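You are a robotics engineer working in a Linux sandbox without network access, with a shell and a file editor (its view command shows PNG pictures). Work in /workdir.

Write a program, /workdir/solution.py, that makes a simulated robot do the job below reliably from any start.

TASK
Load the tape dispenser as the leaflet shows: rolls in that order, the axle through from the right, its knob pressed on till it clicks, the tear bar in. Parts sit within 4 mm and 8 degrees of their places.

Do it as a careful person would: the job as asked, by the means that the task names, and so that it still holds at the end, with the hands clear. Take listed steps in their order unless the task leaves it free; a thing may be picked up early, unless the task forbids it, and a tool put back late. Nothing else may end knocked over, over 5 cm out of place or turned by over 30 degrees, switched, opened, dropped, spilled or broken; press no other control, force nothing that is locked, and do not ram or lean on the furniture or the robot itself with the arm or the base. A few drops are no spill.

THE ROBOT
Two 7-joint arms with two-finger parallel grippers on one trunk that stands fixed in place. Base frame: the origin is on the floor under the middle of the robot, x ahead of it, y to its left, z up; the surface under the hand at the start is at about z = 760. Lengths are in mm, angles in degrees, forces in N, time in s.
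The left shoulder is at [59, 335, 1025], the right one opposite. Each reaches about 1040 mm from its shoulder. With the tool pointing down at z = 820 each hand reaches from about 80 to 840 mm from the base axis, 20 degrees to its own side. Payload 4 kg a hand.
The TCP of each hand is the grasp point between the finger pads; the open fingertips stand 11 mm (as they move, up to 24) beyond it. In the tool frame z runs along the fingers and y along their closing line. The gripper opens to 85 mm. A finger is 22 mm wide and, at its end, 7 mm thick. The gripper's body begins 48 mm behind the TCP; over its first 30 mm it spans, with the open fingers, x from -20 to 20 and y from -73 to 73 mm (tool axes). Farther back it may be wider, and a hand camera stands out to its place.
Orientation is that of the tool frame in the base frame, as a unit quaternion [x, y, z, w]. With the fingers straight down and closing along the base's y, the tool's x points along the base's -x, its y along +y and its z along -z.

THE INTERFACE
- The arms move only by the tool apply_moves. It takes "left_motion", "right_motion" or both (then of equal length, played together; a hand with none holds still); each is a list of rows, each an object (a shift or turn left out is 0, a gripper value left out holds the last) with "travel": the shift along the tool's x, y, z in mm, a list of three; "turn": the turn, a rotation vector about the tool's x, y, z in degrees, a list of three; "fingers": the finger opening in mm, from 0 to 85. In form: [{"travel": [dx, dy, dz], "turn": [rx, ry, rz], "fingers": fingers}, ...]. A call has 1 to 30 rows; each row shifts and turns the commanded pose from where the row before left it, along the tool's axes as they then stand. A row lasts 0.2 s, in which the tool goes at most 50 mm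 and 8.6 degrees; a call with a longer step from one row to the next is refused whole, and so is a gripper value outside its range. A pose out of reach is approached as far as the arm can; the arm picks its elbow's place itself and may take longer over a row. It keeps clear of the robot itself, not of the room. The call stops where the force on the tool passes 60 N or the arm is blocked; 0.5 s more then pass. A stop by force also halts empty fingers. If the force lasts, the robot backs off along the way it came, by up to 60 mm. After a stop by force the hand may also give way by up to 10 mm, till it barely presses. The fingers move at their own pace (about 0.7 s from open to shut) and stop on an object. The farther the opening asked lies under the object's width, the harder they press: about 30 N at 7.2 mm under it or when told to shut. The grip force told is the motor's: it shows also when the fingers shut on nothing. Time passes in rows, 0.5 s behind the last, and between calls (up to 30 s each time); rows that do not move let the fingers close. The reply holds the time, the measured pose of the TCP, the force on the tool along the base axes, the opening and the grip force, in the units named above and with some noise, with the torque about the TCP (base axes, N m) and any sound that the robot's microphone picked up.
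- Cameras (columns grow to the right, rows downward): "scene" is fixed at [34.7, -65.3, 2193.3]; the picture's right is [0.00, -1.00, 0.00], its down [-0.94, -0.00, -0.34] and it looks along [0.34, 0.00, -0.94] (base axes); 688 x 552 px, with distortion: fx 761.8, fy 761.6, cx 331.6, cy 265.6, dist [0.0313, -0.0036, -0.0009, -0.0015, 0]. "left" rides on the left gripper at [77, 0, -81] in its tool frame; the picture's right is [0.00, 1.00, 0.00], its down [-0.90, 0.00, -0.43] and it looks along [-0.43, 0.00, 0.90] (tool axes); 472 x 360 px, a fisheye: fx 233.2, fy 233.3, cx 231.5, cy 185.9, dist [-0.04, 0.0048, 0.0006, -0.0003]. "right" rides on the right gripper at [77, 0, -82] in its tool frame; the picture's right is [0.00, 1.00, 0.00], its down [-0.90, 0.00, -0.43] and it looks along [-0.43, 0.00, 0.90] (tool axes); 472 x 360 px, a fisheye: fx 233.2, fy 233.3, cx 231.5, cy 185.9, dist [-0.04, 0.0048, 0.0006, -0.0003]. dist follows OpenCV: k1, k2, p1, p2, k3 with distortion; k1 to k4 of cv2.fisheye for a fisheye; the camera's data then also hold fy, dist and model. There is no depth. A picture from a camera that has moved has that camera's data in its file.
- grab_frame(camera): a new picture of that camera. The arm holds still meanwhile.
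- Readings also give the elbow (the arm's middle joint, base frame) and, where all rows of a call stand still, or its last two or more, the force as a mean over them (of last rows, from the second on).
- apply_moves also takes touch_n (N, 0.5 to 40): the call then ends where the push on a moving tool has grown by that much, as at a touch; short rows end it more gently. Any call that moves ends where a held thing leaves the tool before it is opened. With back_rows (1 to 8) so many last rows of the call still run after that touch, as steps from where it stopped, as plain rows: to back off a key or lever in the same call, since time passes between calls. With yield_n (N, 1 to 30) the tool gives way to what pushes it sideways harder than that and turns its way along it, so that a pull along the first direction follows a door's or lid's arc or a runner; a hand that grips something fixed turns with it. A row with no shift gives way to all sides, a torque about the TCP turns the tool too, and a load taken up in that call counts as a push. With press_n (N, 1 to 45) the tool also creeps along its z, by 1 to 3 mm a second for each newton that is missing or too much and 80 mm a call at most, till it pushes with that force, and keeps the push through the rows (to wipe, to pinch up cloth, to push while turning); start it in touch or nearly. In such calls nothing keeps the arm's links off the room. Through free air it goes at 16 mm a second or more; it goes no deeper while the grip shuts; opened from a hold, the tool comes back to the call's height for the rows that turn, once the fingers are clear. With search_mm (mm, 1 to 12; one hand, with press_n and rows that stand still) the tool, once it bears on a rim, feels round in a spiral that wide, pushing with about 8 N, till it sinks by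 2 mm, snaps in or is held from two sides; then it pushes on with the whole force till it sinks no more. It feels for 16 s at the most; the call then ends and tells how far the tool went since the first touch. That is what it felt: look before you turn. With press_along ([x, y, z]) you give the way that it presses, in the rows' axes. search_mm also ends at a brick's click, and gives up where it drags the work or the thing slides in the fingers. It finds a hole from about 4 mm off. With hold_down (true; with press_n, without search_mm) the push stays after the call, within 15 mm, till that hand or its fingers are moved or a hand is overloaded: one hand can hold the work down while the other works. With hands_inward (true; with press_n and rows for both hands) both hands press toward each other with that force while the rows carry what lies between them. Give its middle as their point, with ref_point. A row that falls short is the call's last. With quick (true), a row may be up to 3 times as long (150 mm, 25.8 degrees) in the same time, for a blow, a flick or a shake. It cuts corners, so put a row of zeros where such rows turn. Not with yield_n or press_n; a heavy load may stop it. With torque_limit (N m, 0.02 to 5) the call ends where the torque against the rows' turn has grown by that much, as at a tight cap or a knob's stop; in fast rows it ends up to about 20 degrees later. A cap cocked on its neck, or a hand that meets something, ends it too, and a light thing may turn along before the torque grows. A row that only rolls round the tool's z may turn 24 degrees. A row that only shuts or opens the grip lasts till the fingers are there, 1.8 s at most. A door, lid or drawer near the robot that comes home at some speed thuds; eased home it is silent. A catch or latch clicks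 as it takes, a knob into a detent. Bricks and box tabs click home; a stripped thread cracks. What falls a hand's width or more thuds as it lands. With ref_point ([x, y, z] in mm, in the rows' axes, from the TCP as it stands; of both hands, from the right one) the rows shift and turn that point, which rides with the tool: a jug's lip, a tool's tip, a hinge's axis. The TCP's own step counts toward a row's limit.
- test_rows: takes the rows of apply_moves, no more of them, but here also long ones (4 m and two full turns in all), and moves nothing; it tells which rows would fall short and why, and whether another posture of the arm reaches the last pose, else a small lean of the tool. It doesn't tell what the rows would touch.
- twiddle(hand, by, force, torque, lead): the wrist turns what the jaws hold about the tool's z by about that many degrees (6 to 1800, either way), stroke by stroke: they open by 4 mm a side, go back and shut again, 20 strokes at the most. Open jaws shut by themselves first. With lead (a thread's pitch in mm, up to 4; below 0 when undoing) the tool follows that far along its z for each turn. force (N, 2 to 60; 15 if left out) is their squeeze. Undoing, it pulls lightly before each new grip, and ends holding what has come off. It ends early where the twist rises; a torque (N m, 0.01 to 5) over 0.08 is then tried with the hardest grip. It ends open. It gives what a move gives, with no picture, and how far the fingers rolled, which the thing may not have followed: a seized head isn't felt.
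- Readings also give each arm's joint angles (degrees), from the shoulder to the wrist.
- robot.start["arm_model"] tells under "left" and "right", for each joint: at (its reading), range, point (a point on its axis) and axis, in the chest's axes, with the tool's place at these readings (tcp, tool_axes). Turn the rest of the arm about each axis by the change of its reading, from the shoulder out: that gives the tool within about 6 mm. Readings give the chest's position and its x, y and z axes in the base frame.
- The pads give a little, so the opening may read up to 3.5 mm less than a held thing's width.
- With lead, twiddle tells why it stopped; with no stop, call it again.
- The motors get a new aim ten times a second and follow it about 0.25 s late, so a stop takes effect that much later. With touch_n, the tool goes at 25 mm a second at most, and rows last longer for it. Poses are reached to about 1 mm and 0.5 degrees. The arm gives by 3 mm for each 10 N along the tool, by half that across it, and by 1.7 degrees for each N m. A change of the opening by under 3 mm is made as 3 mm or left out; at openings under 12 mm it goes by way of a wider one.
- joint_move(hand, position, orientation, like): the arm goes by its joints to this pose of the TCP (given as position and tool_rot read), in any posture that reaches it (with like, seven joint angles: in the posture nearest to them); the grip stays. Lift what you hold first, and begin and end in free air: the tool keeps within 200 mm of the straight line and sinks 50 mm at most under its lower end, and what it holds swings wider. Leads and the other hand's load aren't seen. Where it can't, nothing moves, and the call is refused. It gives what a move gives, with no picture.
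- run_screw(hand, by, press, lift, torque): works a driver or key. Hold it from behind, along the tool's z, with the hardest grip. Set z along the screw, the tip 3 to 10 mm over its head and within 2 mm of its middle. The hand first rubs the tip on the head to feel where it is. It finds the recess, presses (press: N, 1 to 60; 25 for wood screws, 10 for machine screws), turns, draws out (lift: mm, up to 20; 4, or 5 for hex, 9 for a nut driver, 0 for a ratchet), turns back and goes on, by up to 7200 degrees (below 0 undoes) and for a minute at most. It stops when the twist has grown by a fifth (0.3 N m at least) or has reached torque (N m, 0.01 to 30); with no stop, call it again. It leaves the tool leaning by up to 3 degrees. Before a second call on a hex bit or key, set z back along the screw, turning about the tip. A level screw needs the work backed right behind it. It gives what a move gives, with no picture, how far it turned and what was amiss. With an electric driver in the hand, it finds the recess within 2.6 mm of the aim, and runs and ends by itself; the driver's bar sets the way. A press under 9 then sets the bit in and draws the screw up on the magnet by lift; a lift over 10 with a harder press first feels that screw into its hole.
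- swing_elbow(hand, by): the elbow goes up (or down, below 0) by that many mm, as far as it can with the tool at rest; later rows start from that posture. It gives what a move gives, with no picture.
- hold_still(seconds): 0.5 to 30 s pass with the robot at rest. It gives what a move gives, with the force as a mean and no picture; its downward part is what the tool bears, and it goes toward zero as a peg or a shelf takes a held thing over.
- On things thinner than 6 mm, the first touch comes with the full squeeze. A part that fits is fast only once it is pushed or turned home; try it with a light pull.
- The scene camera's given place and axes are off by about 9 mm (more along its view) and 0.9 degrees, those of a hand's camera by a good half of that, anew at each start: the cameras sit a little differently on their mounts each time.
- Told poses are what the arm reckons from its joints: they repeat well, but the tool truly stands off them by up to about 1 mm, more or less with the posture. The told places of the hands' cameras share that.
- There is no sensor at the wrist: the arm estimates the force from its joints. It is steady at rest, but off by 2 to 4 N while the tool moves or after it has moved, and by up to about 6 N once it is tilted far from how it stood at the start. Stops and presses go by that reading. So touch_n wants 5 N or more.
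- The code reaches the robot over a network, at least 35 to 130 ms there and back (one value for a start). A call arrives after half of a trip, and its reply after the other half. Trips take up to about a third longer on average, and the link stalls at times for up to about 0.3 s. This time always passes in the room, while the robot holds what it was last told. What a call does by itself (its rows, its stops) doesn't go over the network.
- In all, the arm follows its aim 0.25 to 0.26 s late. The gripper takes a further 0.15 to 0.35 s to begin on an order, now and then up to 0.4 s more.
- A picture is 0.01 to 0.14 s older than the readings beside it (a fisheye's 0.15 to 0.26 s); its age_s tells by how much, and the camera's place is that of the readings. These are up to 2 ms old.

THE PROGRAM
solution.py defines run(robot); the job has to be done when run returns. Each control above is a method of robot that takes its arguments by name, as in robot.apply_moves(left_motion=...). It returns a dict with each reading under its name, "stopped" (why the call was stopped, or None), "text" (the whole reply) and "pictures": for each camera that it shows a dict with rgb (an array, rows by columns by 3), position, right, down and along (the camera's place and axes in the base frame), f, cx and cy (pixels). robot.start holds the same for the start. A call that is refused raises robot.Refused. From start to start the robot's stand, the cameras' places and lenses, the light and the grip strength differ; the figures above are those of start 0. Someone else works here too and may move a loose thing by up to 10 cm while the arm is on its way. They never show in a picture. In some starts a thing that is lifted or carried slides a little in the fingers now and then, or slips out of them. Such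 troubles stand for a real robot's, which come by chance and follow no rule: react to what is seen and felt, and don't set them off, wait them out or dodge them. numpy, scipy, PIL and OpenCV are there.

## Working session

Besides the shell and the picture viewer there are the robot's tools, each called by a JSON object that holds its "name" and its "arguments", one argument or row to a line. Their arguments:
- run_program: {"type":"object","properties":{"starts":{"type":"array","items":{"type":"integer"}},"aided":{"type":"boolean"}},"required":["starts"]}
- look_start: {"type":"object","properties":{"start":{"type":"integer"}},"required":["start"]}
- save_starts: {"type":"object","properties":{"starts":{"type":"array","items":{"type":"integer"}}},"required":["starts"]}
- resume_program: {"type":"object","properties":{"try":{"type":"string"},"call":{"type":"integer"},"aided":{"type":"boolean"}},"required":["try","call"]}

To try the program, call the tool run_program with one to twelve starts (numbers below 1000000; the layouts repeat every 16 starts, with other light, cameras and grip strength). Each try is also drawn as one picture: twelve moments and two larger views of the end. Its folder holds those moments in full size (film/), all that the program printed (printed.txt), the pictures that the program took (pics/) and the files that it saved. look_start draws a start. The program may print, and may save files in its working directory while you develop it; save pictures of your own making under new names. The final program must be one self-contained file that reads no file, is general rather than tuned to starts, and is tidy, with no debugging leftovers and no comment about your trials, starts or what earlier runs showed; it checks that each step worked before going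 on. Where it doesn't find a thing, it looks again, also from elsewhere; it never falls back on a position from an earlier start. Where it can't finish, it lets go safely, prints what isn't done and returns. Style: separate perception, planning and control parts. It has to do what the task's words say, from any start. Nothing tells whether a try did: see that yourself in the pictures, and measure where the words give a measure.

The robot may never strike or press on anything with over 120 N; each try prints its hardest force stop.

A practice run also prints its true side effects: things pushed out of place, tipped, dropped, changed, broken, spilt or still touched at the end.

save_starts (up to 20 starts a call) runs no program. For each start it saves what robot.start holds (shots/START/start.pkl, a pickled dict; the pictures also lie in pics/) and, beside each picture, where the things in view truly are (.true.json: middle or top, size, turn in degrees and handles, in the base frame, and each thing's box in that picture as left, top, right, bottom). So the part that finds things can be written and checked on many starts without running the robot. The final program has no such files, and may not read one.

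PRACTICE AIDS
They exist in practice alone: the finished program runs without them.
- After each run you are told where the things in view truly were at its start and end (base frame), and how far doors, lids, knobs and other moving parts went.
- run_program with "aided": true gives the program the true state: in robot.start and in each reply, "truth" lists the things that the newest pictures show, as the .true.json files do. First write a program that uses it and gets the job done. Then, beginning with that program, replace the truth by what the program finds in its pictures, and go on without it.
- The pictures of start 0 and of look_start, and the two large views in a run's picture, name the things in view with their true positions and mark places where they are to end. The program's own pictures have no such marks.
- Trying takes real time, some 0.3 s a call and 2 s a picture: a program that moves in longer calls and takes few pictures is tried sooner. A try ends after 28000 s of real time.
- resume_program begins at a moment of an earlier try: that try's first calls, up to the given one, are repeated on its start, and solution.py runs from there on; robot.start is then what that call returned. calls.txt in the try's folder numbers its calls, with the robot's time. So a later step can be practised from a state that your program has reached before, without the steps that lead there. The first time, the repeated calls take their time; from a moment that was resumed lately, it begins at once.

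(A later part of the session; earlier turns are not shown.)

```bash
cd /workdir; ls; ls dev runs; wc -l dev/*.py
```

```text
dev
pics
runs
shots
solution.py
start0
view
dev:
ba.py
base.py
cam.py
ctl0.py
ctl1.py
e1.py
e2.py
e3.py
e4.py
e5.py
e6.py
e7.py
m1.py
m2.py
meas.py
show.py

runs:
002_start2
003_start0
004_start0
005_start0
006_start0
007_start0
008_start0
009_start0
010_start0
011_start1
011_start2
011_start3
011_start4
011_start5
011_start6
011_start7
011_start8
   69 dev/ba.py
   46 dev/base.py
   32 dev/cam.py
   64 dev/ctl0.py
   74 dev/ctl1.py
   24 dev/e1.py
   44 dev/e2.py
   31 dev/e3.py
   21 dev/e4.py
   88 dev/e5.py
   16 dev/e6.py
  118 dev/e7.py
    9 dev/m1.py
    9 dev/m2.py
   18 dev/meas.py
   12 dev/show.py
  675 total
```

```bash
cd /workdir; cat dev/ctl1.py; cat dev/e7.py
```

```text
import numpy as np, pickle, time
from scipy.spatial.transform import Rotation as Rot
np.set_printoptions(precision=2, suppress=True, linewidth=160)
X, Y, Z = np.eye(3)
DOWN = np.diag([-1.0, 1.0, -1.0])
def rot(axis, deg): return Rot.from_rotvec(np.radians(deg) * np.asarray(axis, float)).as_matrix()
def turn_of(M): return np.degrees(Rot.from_matrix(M).as_rotvec())
def turned(v): return Rot.from_rotvec(np.radians(v)).as_matrix()
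SIDE = dict(left=1, right=-1)
def split(M, hand):
    z = M[:, 2]; ax = np.cross(-Z, z); s = np.linalg.norm(ax)
    tilt = ax / s * np.degrees(np.arctan2(s, -z[2])) if s > 1e-9 else np.zeros(3)
    yaw = turn_of(turned(tilt).T @ M @ DOWN.T)[2]
    mid = 150 * SIDE[hand]
    return tilt, (yaw - mid + 180) % 360 - 180 + mid
class Arm:
    def __init__(s, rig, name):
        s.rig, s.name = rig, name; s.sync(); s.q = []
    def get(s, k): return s.rig.last[s.name + '_' + k]
    def pose(s): return np.array(s.get('position'), float), Rot.from_quat(s.get('tool_rot')).as_matrix()
    def sync(s): s.p, s.M = s.pose()
    def row(s, p, M):
        tr = np.round(s.M.T @ (p - s.p), 1); tu = np.round(turn_of(s.M.T @ M), 2)
        s.p = s.p + s.M @ tr; s.M = s.M @ turned(tu)
        return dict(travel=tr.tolist(), turn=tu.tolist())
    def line(s, p, M, step):
        p0 = s.p; t0, y0 = split(s.M, s.name); t1, y1 = split(M, s.name)
        n = int(max(1, np.ceil(np.linalg.norm(p - p0) / step), np.ceil(np.hypot(np.linalg.norm(t1 - t0), y1 - y0) / 8)))
        return [s.row(p0 + (p - p0) * k, turned(t0 + (t1 - t0) * k) @ rot(Z, y0 + (y1 - y0) * k) @ DOWN) for k in np.arange(1, n + 1) / n]
    def send(s, rows, **kw):
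        for i in range(0, len(rows), 30):
            s.rig.last = s.rig.robot.apply_moves(**{s.name + '_motion': rows[i:i + 30]}, **kw)
            extra = [l for l in s.rig.last['text'].split('\n') if not l.startswith(('left_', 'right_', 't:', 'chest')) and 'joints allow' not in l]
            if extra or s.rig.last['stopped']: print('   !', s.rig.last['t'], s.name, s.rig.last['stopped'], extra)
            if s.rig.last['stopped']:
                s.sync(); return s.rig.last['stopped']
    def to(s, p, M=None, step=48, fingers=None, exact=False):
        p = np.array(p, float); M = s.M if M is None else M
        if exact: rows = s.line(p + 3 * Z, rot(Z, 1.5) @ M, step) + [s.row(p, M)]
        else: rows = s.line(p, M, step)
        if fingers is not None: rows[0]['fingers'] = fingers
        s.q += rows; return s
    def fing(s, w): s.q.append(dict(fingers=w)); return s
    def up(s, z=890, **kw): return s.to([s.p[0], s.p[1], max(z, s.p[2])], **kw)
    def run(s, settle=True, **kw):
        rows, s.q = s.q, []
        if settle and not kw: rows.append(dict(travel=[0, 0, 0]))
        st = s.send(rows, **kw); q, N = s.pose()
        if np.linalg.norm(q - s.p) > 1.8 or np.linalg.norm(turn_of(N @ s.M.T)) > 0.7: print('   off', s.name, q - s.p, turn_of(N @ s.M.T), s.get('wrist_force'), s.get('joint angles'))
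        return st
class Rig:
    def __init__(s, robot):
        s.robot = robot; s.last = robot.start; s.log = []; s.known = {}; s.held = None
        s.arm = {h: Arm(s, h) for h in SIDE}; s.note(robot.start, False)
    def note(s, d, tell=True):
        for t in d.get('truth', []):
            o = s.known.get(t['name'])
            if o and t['name'] != s.held and np.linalg.norm(np.subtract(o['centre'], t['centre'])) > 4.5: print('CHANGED', s.last['t'], t['name'], o['centre'], '->', t['centre'], t['yaw'], t['tilt'])
            s.known[t['name']] = t
    def snap(s, cam, tag=''):
        g = s.robot.grab_frame(camera=cam); d = dict(s.last); d.update(g); d['tag'] = tag; d['cam'] = cam
        s.log.append(d); s.note(d); return d
    def T(s, key):
        t = [v for k, v in s.known.items() if key in k and 'marker' not in k][0]
        return np.array(t['centre'], float), t['yaw'], t['tilt']
    def both(s, **kw):
        L, R = s.arm['left'], s.arm['right']; n = max(len(L.q), len(R.q)) + 1
        l, r = [a.q + [dict(travel=[0, 0, 0])] * (n - len(a.q)) for a in (L, R)]; L.q, R.q = [], []
        for i in range(0, n, 30):
            s.last = s.robot.apply_moves(left_motion=l[i:i + 30], right_motion=r[i:i + 30], **kw)
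            if s.last['stopped'] or s.last.get('heard'): print('   !!', s.last['t'], s.last['stopped'], s.last.get('heard'))
    def save(s): pickle.dump(s.log, open('log.pkl', 'wb'))
def tool(psi, t, s, yaw): return rot(Z, psi) @ rot(Y, -t) @ rot(X, s) @ rot(Z, yaw) @ DOWN
def reach(hand, p, M): return np.linalg.norm(p - 309.5 * M[:, 2] - [60, 335 * SIDE[hand], 1025])
ORDER = 'teal yellow purple red green orange blue'.split()
class Lost(Exception): pass
def stand(r):
    c, yaw, _ = r.T('stand'); psi = yaw + 90
    return np.array([c[0], c[1], 771.]), psi, rot(Z, psi)
def least(hand, c, psi, s, yaw, depth, tmax=24):
    for t in range(0, tmax + 1, 2):
        M = tool(psi, t, s, yaw); d = max(reach(hand, c - depth * M[:, 2] + dz * Z, M) for dz in (0, 70))
        if d < 700: break
    return t + max(0, d - 700) * 2, t
def look(a, tgt, d, yaw, t0=0, s=0):
    for t in range(t0, 50, 3):
        M = tool(0, t, s, yaw); p = np.array(tgt) - M @ [-0.43, 0, 0.903] * d - M @ [77, 0, -81.5]
        if reach(a.name, p, M) < 700: break
    return a.to(p, M)
def inhand(r, a, key, nominal):
    c2, yw, tl = r.T(key); p, N = a.pose(); inh = N.T @ (c2 - p); dev = inh - nominal
    if np.linalg.norm(dev) > 1.6 or a.get('width') < 2: print('  SLID', key, dev, yw, tl, 'w', a.get('width'), r.last['t'])
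    if np.linalg.norm(dev) > 20:
        print('LOST', key, c2, yw, tl); a.up(960).run(); r.snap(a.name, 'lost'); r.snap('scene', 'lost'); print(r.T(key)); raise Lost
    return inh if np.linalg.norm(dev) > 1.6 else np.array(nominal, float)
def job(r):
    L, Rt = r.arm['left'], r.arm['right']
    PARK = dict(left=[400, 330, 1000], right=[400, -330, 1000])
    pickle.dump(r.robot.start, open('start.pkl', 'wb'))
    o, psi, S = stand(r)
    look(L, o + [20, 270, 40], 230, 0, 15); look(Rt, o + [0, -30, 30], 200, 0, 0); r.both(); r.snap('left', 'leaflet'); r.snap('right', 'cal0')
    look(Rt, o + [0, -20, 30], 200, -135, 0); Rt.run(); r.snap('right', 'cal1')
    look(Rt, o + [-60, -230, 30], 230, -270, 0); look(L, o + [0, 60, 30], 220, 0, 0, -15); r.both(); r.snap('right', 'cal2'); r.snap('left', 'cal0')
    Rt.to(PARK['right'], tool(0, 0, 0, 90)); look(L, o + [0, 60, 30], 200, 90, 0, -10); r.both(); r.snap('left', 'cal1')
    cur = L
    for k, col in enumerate(ORDER):
        key = col + ' tape'; c, _, _ = r.T(key); o, psi, S = stand(r); slot = o + S @ [13, 62.1 - 20.7 * k + 0.3, 36.5]
        opts = []
        for h in SIDE:
            for s in (0, 5, 10, 15):
                s = -s * SIDE[h]; c1, t1 = least(h, c, 0, s, 90, 16); c2, t2 = least(h, slot, psi, s, 90, 16)
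                opts.append((max(c1, c2) + 0.9 * abs(s) + (8 if h != cur.name else 0), h, s, t1, t2))
        _, h, s, t1, t2 = min(opts); a = r.arm[h]; print(col, min(opts))
        if cur is not a: cur.up(930).to(PARK[cur.name]).run()
        cur = a; yw = 0
        for i in range(3):
            M = tool(yw, t1, s, 90); a.to(c - 16 * M[:, 2] + 70 * Z, M, fingers=60, exact=True).run(); r.snap(h, 'over ' + col)
            c2, yw, tl = r.T(key); yw = (yw + 90) % 180 - 90
            if np.linalg.norm(c2 - c) < 2: break
            print('MOVED', col, c, c2, yw, tl); c = c2
        c = c + [0.4, 0, 0]; r.held = col + ' tape roll'
        a.to(c - 46 * M[:, 2], M).to(c - 16 * M[:, 2], M, step=15).fing(38).run(False); w = a.get('width')
        if abs(w - 45.3) > 1: print('  w', w); r.snap(h, 'missed')
        M = tool(psi, t2, s, 90); a.to(a.p + 70 * Z, step=35)
        for i in range(3):
            a.to(slot - 16 * M[:, 2] + 55 * Z, M, exact=True).run(); r.snap(h, 'hover ' + col)
            o, psi, S = stand(r); slot2 = o + S @ [13, 62.1 - 20.7 * k + 0.3, 36.5]
            if np.linalg.norm(slot2 - slot) < 2: break
            print('STAND MOVED', o, psi); slot = slot2; M = tool(psi, t2, s, 90)
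        inh = inhand(r, a, key, [0, 0, 16])
        a.to(slot - M @ inh + 16 * Z, step=20).to(slot - M @ inh + 0.3 * Z, step=4).run(False)
        a.fing(54).to(a.p - 30 * M[:, 2], step=30).up(890).run(); r.snap(h, 'placed ' + col); r.held = None
        c2, yw, tl = r.T(key); o, psi, S = stand(r); print('  placed', S.T @ (c2 - o), yw, tl, 'stand', o, psi)
    if cur is L: L.up(930).to(PARK['left'], tool(0, 0, 0, 270))
    else: L.to(PARK['left'], tool(0, 0, 0, 270))
    c, yw, _ = r.T('wooden axle'); yw = 0
    for i in range(3):
        head = c + rot(Z, yw) @ [0.4, -104, 0]; M = tool(yw, 0, 0, -90); Rt.to(head - 16 * M[:, 2] + 90 * Z, M, fingers=50, exact=True); r.both(); r.snap('right', 'over axle')
        c2, yw, tl = r.T('wooden axle')
        if np.linalg.norm(c2 - c) < 2: break
        print('MOVED axle', c, c2, yw, tl); c = c2
    r.held = 'wooden axle'
    Rt.to(head - 14 * M[:, 2], step=25).fing(0).to(Rt.p + 50 * Z, step=25)
    o, psi, S = stand(r); home = o + S @ [13, -95.5 - 14, 36]
    _, t = least('right', home - 215 * Y, psi, 0, -90, 14); M = tool(psi, t, 0, -90)
    Rt.to(home - 14 * M[:, 2] - 225 * S[:, 1] + 30 * Z, M).to(home - 14 * M[:, 2] - 220 * S[:, 1], M, exact=True)
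    look(L, o + [0, -90, 40], 200, 270, 0, -35); r.both(); r.snap('right', 'axle held'); r.snap('left', 'axle tip')
    inhand(r, Rt, 'wooden axle', [104, 0, 14])
    o, psi, S = stand(r); home = o + S @ [13, -95.5 - 14, 36]
    stop = o + S @ [13, 95.5 + 12, 36]; _, t2 = least('left', stop, psi, 0, 270, 14, 40); N = tool(psi, t2, 0, 270)
    L.to(stop - 14 * N[:, 2] + 80 * Z + 10 * Y, N, fingers=36).run(); r.snap('left', 'over stop'); L.to(stop - 14 * N[:, 2] + 10 * Y, N, exact=True, step=30).to(stop - 14 * N[:, 2], step=5).run(False)
    Rt.to(home - 14 * M[:, 2] - 180 * S[:, 1], step=8).to(home - 14 * M[:, 2] - 100 * S[:, 1], step=20).run(); r.snap('right', 'axle 100')
    Rt.to(home - 14 * M[:, 2] - 35 * S[:, 1], step=20).to(home - 14 * M[:, 2] + 2 * S[:, 1], step=7).run(); r.snap('right', 'axle in'); r.held = None
    o, psi, S = stand(r); print(' axle', Rt.get('wrist_force'), L.get('wrist_force'), S.T @ (r.T('wooden axle')[0] - o), o, psi)
    L.to(L.p + 8 * Y).up(890)
    c, yw, _ = r.T('knob'); yw = 180; _, t1 = least('left', c, 0, 0, 270, 18)
    for i in range(3):
        M = tool(yw - 180, t1, 0, 270); L.to(c - 18 * M[:, 2] + 70 * Z, M, fingers=44, exact=True).run(); r.snap('left', 'over knob')
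        c2, yw, tl = r.T('knob')
        if np.linalg.norm(c2 - c) < 2: break
        print('MOVED knob', c, c2, yw, tl); c = c2
    r.held = 'red axle knob'
    L.to(c - 18 * M[:, 2] + 2 * Y, step=25).fing(0).up(870, step=35)
    o, psi, S = stand(r); seat = o + S @ [13, 95.5 + 2 + 11 + 2, 36]; N = tool(psi, t2, 0, 270)
    L.to(seat - 18 * N[:, 2] + 22 * S[:, 1] + 50 * Z, N).to(seat - 18 * N[:, 2] + 22 * S[:, 1], N, exact=True, step=25).run(); r.snap('left', 'knob held')
    inh = inhand(r, L, 'knob', [-2, 0, 18])
    L.to(seat - N @ inh - 2 * S[:, 1], step=4).run(False)
    still = [dict(travel=[0, 0, 0])]; mid = (L.pose()[0] + Rt.pose()[0]) / 2; ref = (Rt.pose()[1].T @ (mid - Rt.pose()[0])).tolist()
    for f in (18, 24, 30, 36, 42):
        r.last = r.robot.apply_moves(left_motion=still * 5, right_motion=still * 5, press_n=f, hands_inward=True, ref_point=ref); print('  press', f, L.get('wrist_force'), Rt.get('wrist_force'), r.last.get('heard'), r.last['stopped'])
        if r.last.get('heard'): break
    r.last = r.robot.apply_moves(left_motion=still * 8, right_motion=still * 8, press_n=1, hands_inward=True, ref_point=ref); print('  unload', L.get('wrist_force'), Rt.get('wrist_force'), r.last.get('heard'), r.last['stopped'])
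    L.sync(); Rt.sync(); r.snap('left', 'pressed')
    L.fing(44).up(900, step=30); Rt.fing(44).up(900, step=30); r.both(); r.snap('left', 'knob done'); r.held = None
    c, yw, _ = r.T('tear bar'); L.to(PARK['left'])
    for i in range(3):
        M = tool(yw + 90, 0, 0, -90); Rt.to(c + 90 * Z, M, fingers=24, exact=True); r.both(); r.snap('right', 'over bar')
        c2, yw, tl = r.T('tear bar')
        if np.linalg.norm(c2 - c) < 2: break
        print('MOVED bar', c, c2, yw, tl); c = c2
    r.held = 'tear bar'
    Rt.to(c + 24 * Z + 0.4 * X, step=25).fing(0).up(880, step=30)
    o, psi, S = stand(r); seat = o + S @ [-32.2, 0.3, 40 + 24]; M = tool(psi, 0, 0, -90)
    Rt.to(seat + 45 * Z, M).to(seat + 27 * Z, M, exact=True).run(); r.snap('right', 'bar held'); inhand(r, Rt, 'tear bar', [0, 0, 24])
    Rt.to(seat - 2 * Z, step=4).run(); print('bar down', Rt.pose()[0] - seat, Rt.get('wrist_force')); r.snap('right', 'bar in')
    Rt.fing(16).up(900).run(); r.snap('right', 'end'); o, psi, S = stand(r)
    for n in ['wooden axle', 'knob', 'tear bar']: c, yw, tl = r.T(n); print(n, S.T @ (c - o), yw - psi, tl)
def run(robot):
    r = Rig(robot); t0 = time.time()
    try: job(r)
    except Lost: pass
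    finally: r.save(); print('wall', time.time() - t0)
```

```bash
cd /workdir; cat dev/cam.py; cat dev/show.py; cat dev/meas.py; ls -la --time-style=full-iso runs/011_start*/ | head -80
```

```text
import numpy as np, cv2, pickle
from scipy.spatial.transform import Rotation as Rot
np.set_printoptions(precision=2, suppress=True, linewidth=160)
class Cam:
    def __init__(s, p):
        s.rgb=p['rgb']; s.C=np.array(p['position'],float)
        M=np.array([p['right'],p['down'],p['along']],float).T
        u,_,vt=np.linalg.svd(M); s.R=u@vt
        s.f=np.array([p['f'],p['fy']]); s.c=np.array([p['cx'],p['cy']]); s.k=np.array(p['dist']); s.model=p['model']
    def moved(s,d):
        import copy; n=copy.copy(s); n.C=s.C+s.R@d[:3]; n.R=s.R@Rot.from_rotvec(d[3:6]).as_matrix(); return n
    def pc(s,X):
        if s.model=='fisheye':
            r=np.hypot(X[...,0],X[...,1])+1e-12; t=np.arctan2(r,X[...,2]); t2=t*t; k=s.k
            td=t*(1+t2*(k[0]+t2*(k[1]+t2*(k[2]+t2*k[3]))))
            return X[...,:2]*(td/r)[...,None]*s.f+s.c
        x=X[...,0]/X[...,2]; y=X[...,1]/X[...,2]; r2=x*x+y*y; k=s.k; g=1+k[0]*r2+k[1]*r2**2+k[4]*r2**3
        return np.stack([x*g+2*k[2]*x*y+k[3]*(r2+2*x*x), y*g+k[2]*(r2+2*y*y)+2*k[3]*x*y],-1)*s.f+s.c
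    def proj(s,P): return s.pc((np.asarray(P,float)-s.C)@s.R)
    def rayc(s,uv):
        m=(np.asarray(uv,float)-s.c)/s.f; td=np.linalg.norm(m,axis=-1)+1e-12; t=td.copy(); k=s.k
        for _ in range(12):
            t2=t*t; t=td/(1+t2*(k[0]+t2*(k[1]+t2*(k[2]+t2*k[3]))))
        return np.concatenate([m*(np.sin(t)/td)[...,None],np.cos(t)[...,None]],-1)
    def ray(s,uv): return s.rayc(uv)@s.R.T
    def plane(s,o,a,b,ra,rb,res):
        A,B=np.meshgrid(np.arange(ra[0],ra[1],res),np.arange(rb[0],rb[1],res))
        uv=s.proj(np.array(o,float)+A[...,None]*np.array(a,float)+B[...,None]*np.array(b,float)).astype(np.float32)
        return cv2.remap(s.rgb,uv[...,0],uv[...,1],cv2.INTER_CUBIC)
def load(run):
    log=pickle.load(open(run+'/log.pkl','rb'))
    return log,[Cam(list(d['pictures'].values())[0]) for d in log]
import sys,pickle,cv2,numpy as np
def sheet(log,idx,out,sc=1.5,cols=2):
    ims=[]
    for i in idx:
        d=log[i]; im=list(d['pictures'].values())[0]['rgb'][:,:,::-1]
        im=cv2.resize(im,None,fx=sc,fy=sc,interpolation=cv2.INTER_CUBIC).copy()
        cv2.putText(im,f"{i} {d['tag']}",(5,20),0,0.6,(0,255,255),2); ims.append(im)
    while len(ims)%cols: ims.append(np.zeros_like(ims[0]))
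    cv2.imwrite(out,np.vstack([np.hstack(ims[k:k+cols]) for k in range(0,len(ims),cols)]))
if __name__=='__main__':
    log=pickle.load(open(sys.argv[1]+'/log.pkl','rb'))
    sheet(log,eval(sys.argv[2]),'view/a.png',float(sys.argv[3]) if len(sys.argv)>3 else 1.5,int(sys.argv[4]) if len(sys.argv)>4 else 2)
import sys; sys.path.insert(0,'dev')
from cam import *
def grid(c,o,a,b,ra,rb,res,gam=0.55,step=10,label=''):
    im=c.plane(o,a,b,ra,rb,res)[:,:,::-1]; im=(255*(im/255.)**gam).astype(np.uint8).copy()
    for A in np.arange(np.ceil(ra[0]/step)*step,ra[1],step):
        x=int(round((A-ra[0])/res)); cv2.putText(im,f'{A:.0f}',(x-10,12),0,0.4,(255,255,0),1)
        for B in np.arange(np.ceil(rb[0]/step)*step,rb[1],step):
            y=int(round((B-rb[0])/res)); cv2.drawMarker(im,(x,y),(255,255,0),cv2.MARKER_CROSS,5,1)
    for B in np.arange(np.ceil(rb[0]/step)*step,rb[1],step):
        cv2.putText(im,f'{B:.0f}',(0,int(round((B-rb[0])/res))+4),0,0.4,(255,255,0),1)
    cv2.putText(im,label,(30,im.shape[0]-6),0,0.5,(0,255,255),1)
    return im
def tile(ims,cols,out='view/a.png'):
    h=max(i.shape[0] for i in ims); w=max(i.shape[1] for i in ims)
    ims=[np.pad(i,((0,h-i.shape[0]),(0,w-i.shape[1]),(0,0))) for i in ims]
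    while len(ims)%cols: ims.append(np.zeros_like(ims[0]))
    cv2.imwrite(out,np.vstack([np.hstack(ims[k:k+cols]) for k in range(0,len(ims),cols)]))
X,Y,Z=np.eye(3)
runs/011_start1/:
total 9896
drwxr-xr-x  4 agent agent    4096 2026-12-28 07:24:43.038279625 +0000 .
drwxr-xr-x 19 agent agent    4096 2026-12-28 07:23:04.222284063 +0000 ..
-rw-r--r--  1 agent agent     436 1970-01-01 00:00:00.000000000 +0000 calls.txt
drwxr-xr-x  2 agent agent    4096 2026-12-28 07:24:43.026279625 +0000 film
-rw-r--r--  1 agent agent 1127990 1970-01-01 00:00:00.000000000 +0000 film.png
-rw-r--r--  1 agent agent 6791357 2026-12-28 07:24:14.698280898 +0000 log.pkl
drwxr-xr-x  2 agent agent    4096 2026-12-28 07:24:14.654995766 +0000 pics
-rw-r--r--  1 agent agent    1113 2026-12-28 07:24:14.698280898 +0000 printed.txt
-rw-r--r--  1 agent agent   12988 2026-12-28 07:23:02.735650194 +0000 solution.py
-rw-r--r--  1 agent agent 2165906 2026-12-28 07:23:03.868856796 +0000 start.pkl

runs/011_start2/:
total 20212
drwxr-xr-x  4 agent agent     4096 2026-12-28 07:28:53.858268361 +0000 .
drwxr-xr-x 19 agent agent     4096 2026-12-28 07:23:04.222284063 +0000 ..
-rw-r--r--  1 agent agent     1614 1970-01-01 00:00:00.000000000 +0000 calls.txt
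drwxr-xr-x  2 agent agent     4096 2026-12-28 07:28:53.834268362 +0000 film
-rw-r--r--  1 agent agent  1421069 1970-01-01 00:00:00.000000000 +0000 film.png
-rw-r--r--  1 agent agent 17064213 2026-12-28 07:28:37.902269077 +0000 log.pkl
drwxr-xr-x  2 agent agent     4096 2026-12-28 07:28:37.856003798 +0000 pics
-rw-r--r--  1 agent agent      825 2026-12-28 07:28:37.902269077 +0000 printed.txt
-rw-r--r--  1 agent agent    12988 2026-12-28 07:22:24.655580716 +0000 solution.py
-rw-r--r--  1 agent agent  2165779 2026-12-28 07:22:25.651524025 +0000 start.pkl

runs/011_start3/:
total 20220
drwxr-xr-x  4 agent agent     4096 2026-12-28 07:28:31.538269363 +0000 .
drwxr-xr-x 19 agent agent     4096 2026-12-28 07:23:04.222284063 +0000 ..
-rw-r--r--  1 agent agent     1612 1970-01-01 00:00:00.000000000 +0000 calls.txt
drwxr-xr-x  2 agent agent     4096 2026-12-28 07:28:31.522269364 +0000 film
-rw-r--r--  1 agent agent  1427874 1970-01-01 00:00:00.000000000 +0000 film.png
-rw-r--r--  1 agent agent 17064650 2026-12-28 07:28:17.566269991 +0000 log.pkl
drwxr-xr-x  2 agent agent     4096 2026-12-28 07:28:17.529768416 +0000 pics
-rw-r--r--  1 agent agent      813 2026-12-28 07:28:17.566269991 +0000 printed.txt
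-rw-r--r--  1 agent agent    12988 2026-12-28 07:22:25.329448028 +0000 solution.py
-rw-r--r--  1 agent agent  2165779 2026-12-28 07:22:26.268606824 +0000 start.pkl

runs/011_start4/:
total 9440
drwxr-xr-x  4 agent agent    4096 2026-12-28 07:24:04.930281336 +0000 .
drwxr-xr-x 19 agent agent    4096 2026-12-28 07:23:04.222284063 +0000 ..
-rw-r--r--  1 agent agent     388 1970-01-01 00:00:00.000000000 +0000 calls.txt
drwxr-xr-x  2 agent agent    4096 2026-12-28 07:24:04.918281337 +0000 film
-rw-r--r--  1 agent agent 1176194 1970-01-01 00:00:00.000000000 +0000 film.png
-rw-r--r--  1 agent agent 6278029 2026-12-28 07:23:53.022281871 +0000 log.pkl
drwxr-xr-x  2 agent agent    4096 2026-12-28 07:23:52.984133794 +0000 pics
-rw-r--r--  1 agent agent    1042 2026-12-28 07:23:53.022281871 +0000 printed.txt
-rw-r--r--  1 agent agent   12988 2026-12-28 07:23:02.519617165 +0000 solution.py
-rw-r--r--  1 agent agent 2165899 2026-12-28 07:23:03.692469939 +0000 start.pkl

runs/011_start5/:
total 20320
drwxr-xr-x  4 agent agent     4096 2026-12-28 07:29:39.234266323 +0000 .
drwxr-xr-x 19 agent agent     4096 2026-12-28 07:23:04.222284063 +0000 ..
-rw-r--r--  1 agent agent     1618 1970-01-01 00:00:00.000000000 +0000 calls.txt
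drwxr-xr-x  2 agent agent     4096 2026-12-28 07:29:39.214266324 +0000 film
-rw-r--r--  1 agent agent  1529822 1970-01-01 00:00:00.000000000 +0000 film.png
-rw-r--r--  1 agent agent 17064194 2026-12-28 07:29:25.434266943 +0000 log.pkl
drwxr-xr-x  2 agent agent     4096 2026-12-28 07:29:25.388067255 +0000 pics
-rw-r--r--  1 agent agent      825 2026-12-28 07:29:25.434266943 +0000 printed.txt
-rw-r--r--  1 agent agent    12988 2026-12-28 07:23:00.528045670 +0000 solution.py
-rw-r--r--  1 agent agent  2165779 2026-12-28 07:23:01.691461205 +0000 start.pkl

runs/011_start6/:
total 20296
drwxr-xr-x  4 agent agent     4096 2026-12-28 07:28:37.598269091 +0000 .
drwxr-xr-x 19 agent agent     4096 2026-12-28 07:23:04.222284063 +0000 ..
-rw-r--r--  1 agent agent     1612 1970-01-01 00:00:00.000000000 +0000 calls.txt
drwxr-xr-x  2 agent agent     4096 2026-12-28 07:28:37.582269092 +0000 film
-rw-r--r--  1 agent agent  1506199 1970-01-01 00:00:00.000000000 +0000 film.png
-rw-r--r--  1 agent agent 17064140 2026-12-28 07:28:23.186269738 +0000 log.pkl
drwxr-xr-x  2 agent agent     4096 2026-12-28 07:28:23.143848766 +0000 pics
-rw-r--r--  1 agent agent      813 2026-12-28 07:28:23.186269738 +0000 printed.txt
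-rw-r--r--  1 agent agent    12988 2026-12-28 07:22:25.863942867 +0000 solution.py
-rw-r--r--  1 agent agent  2165640 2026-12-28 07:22:26.839841219 +0000 start.pkl

runs/011_start7/:
total 20232
```

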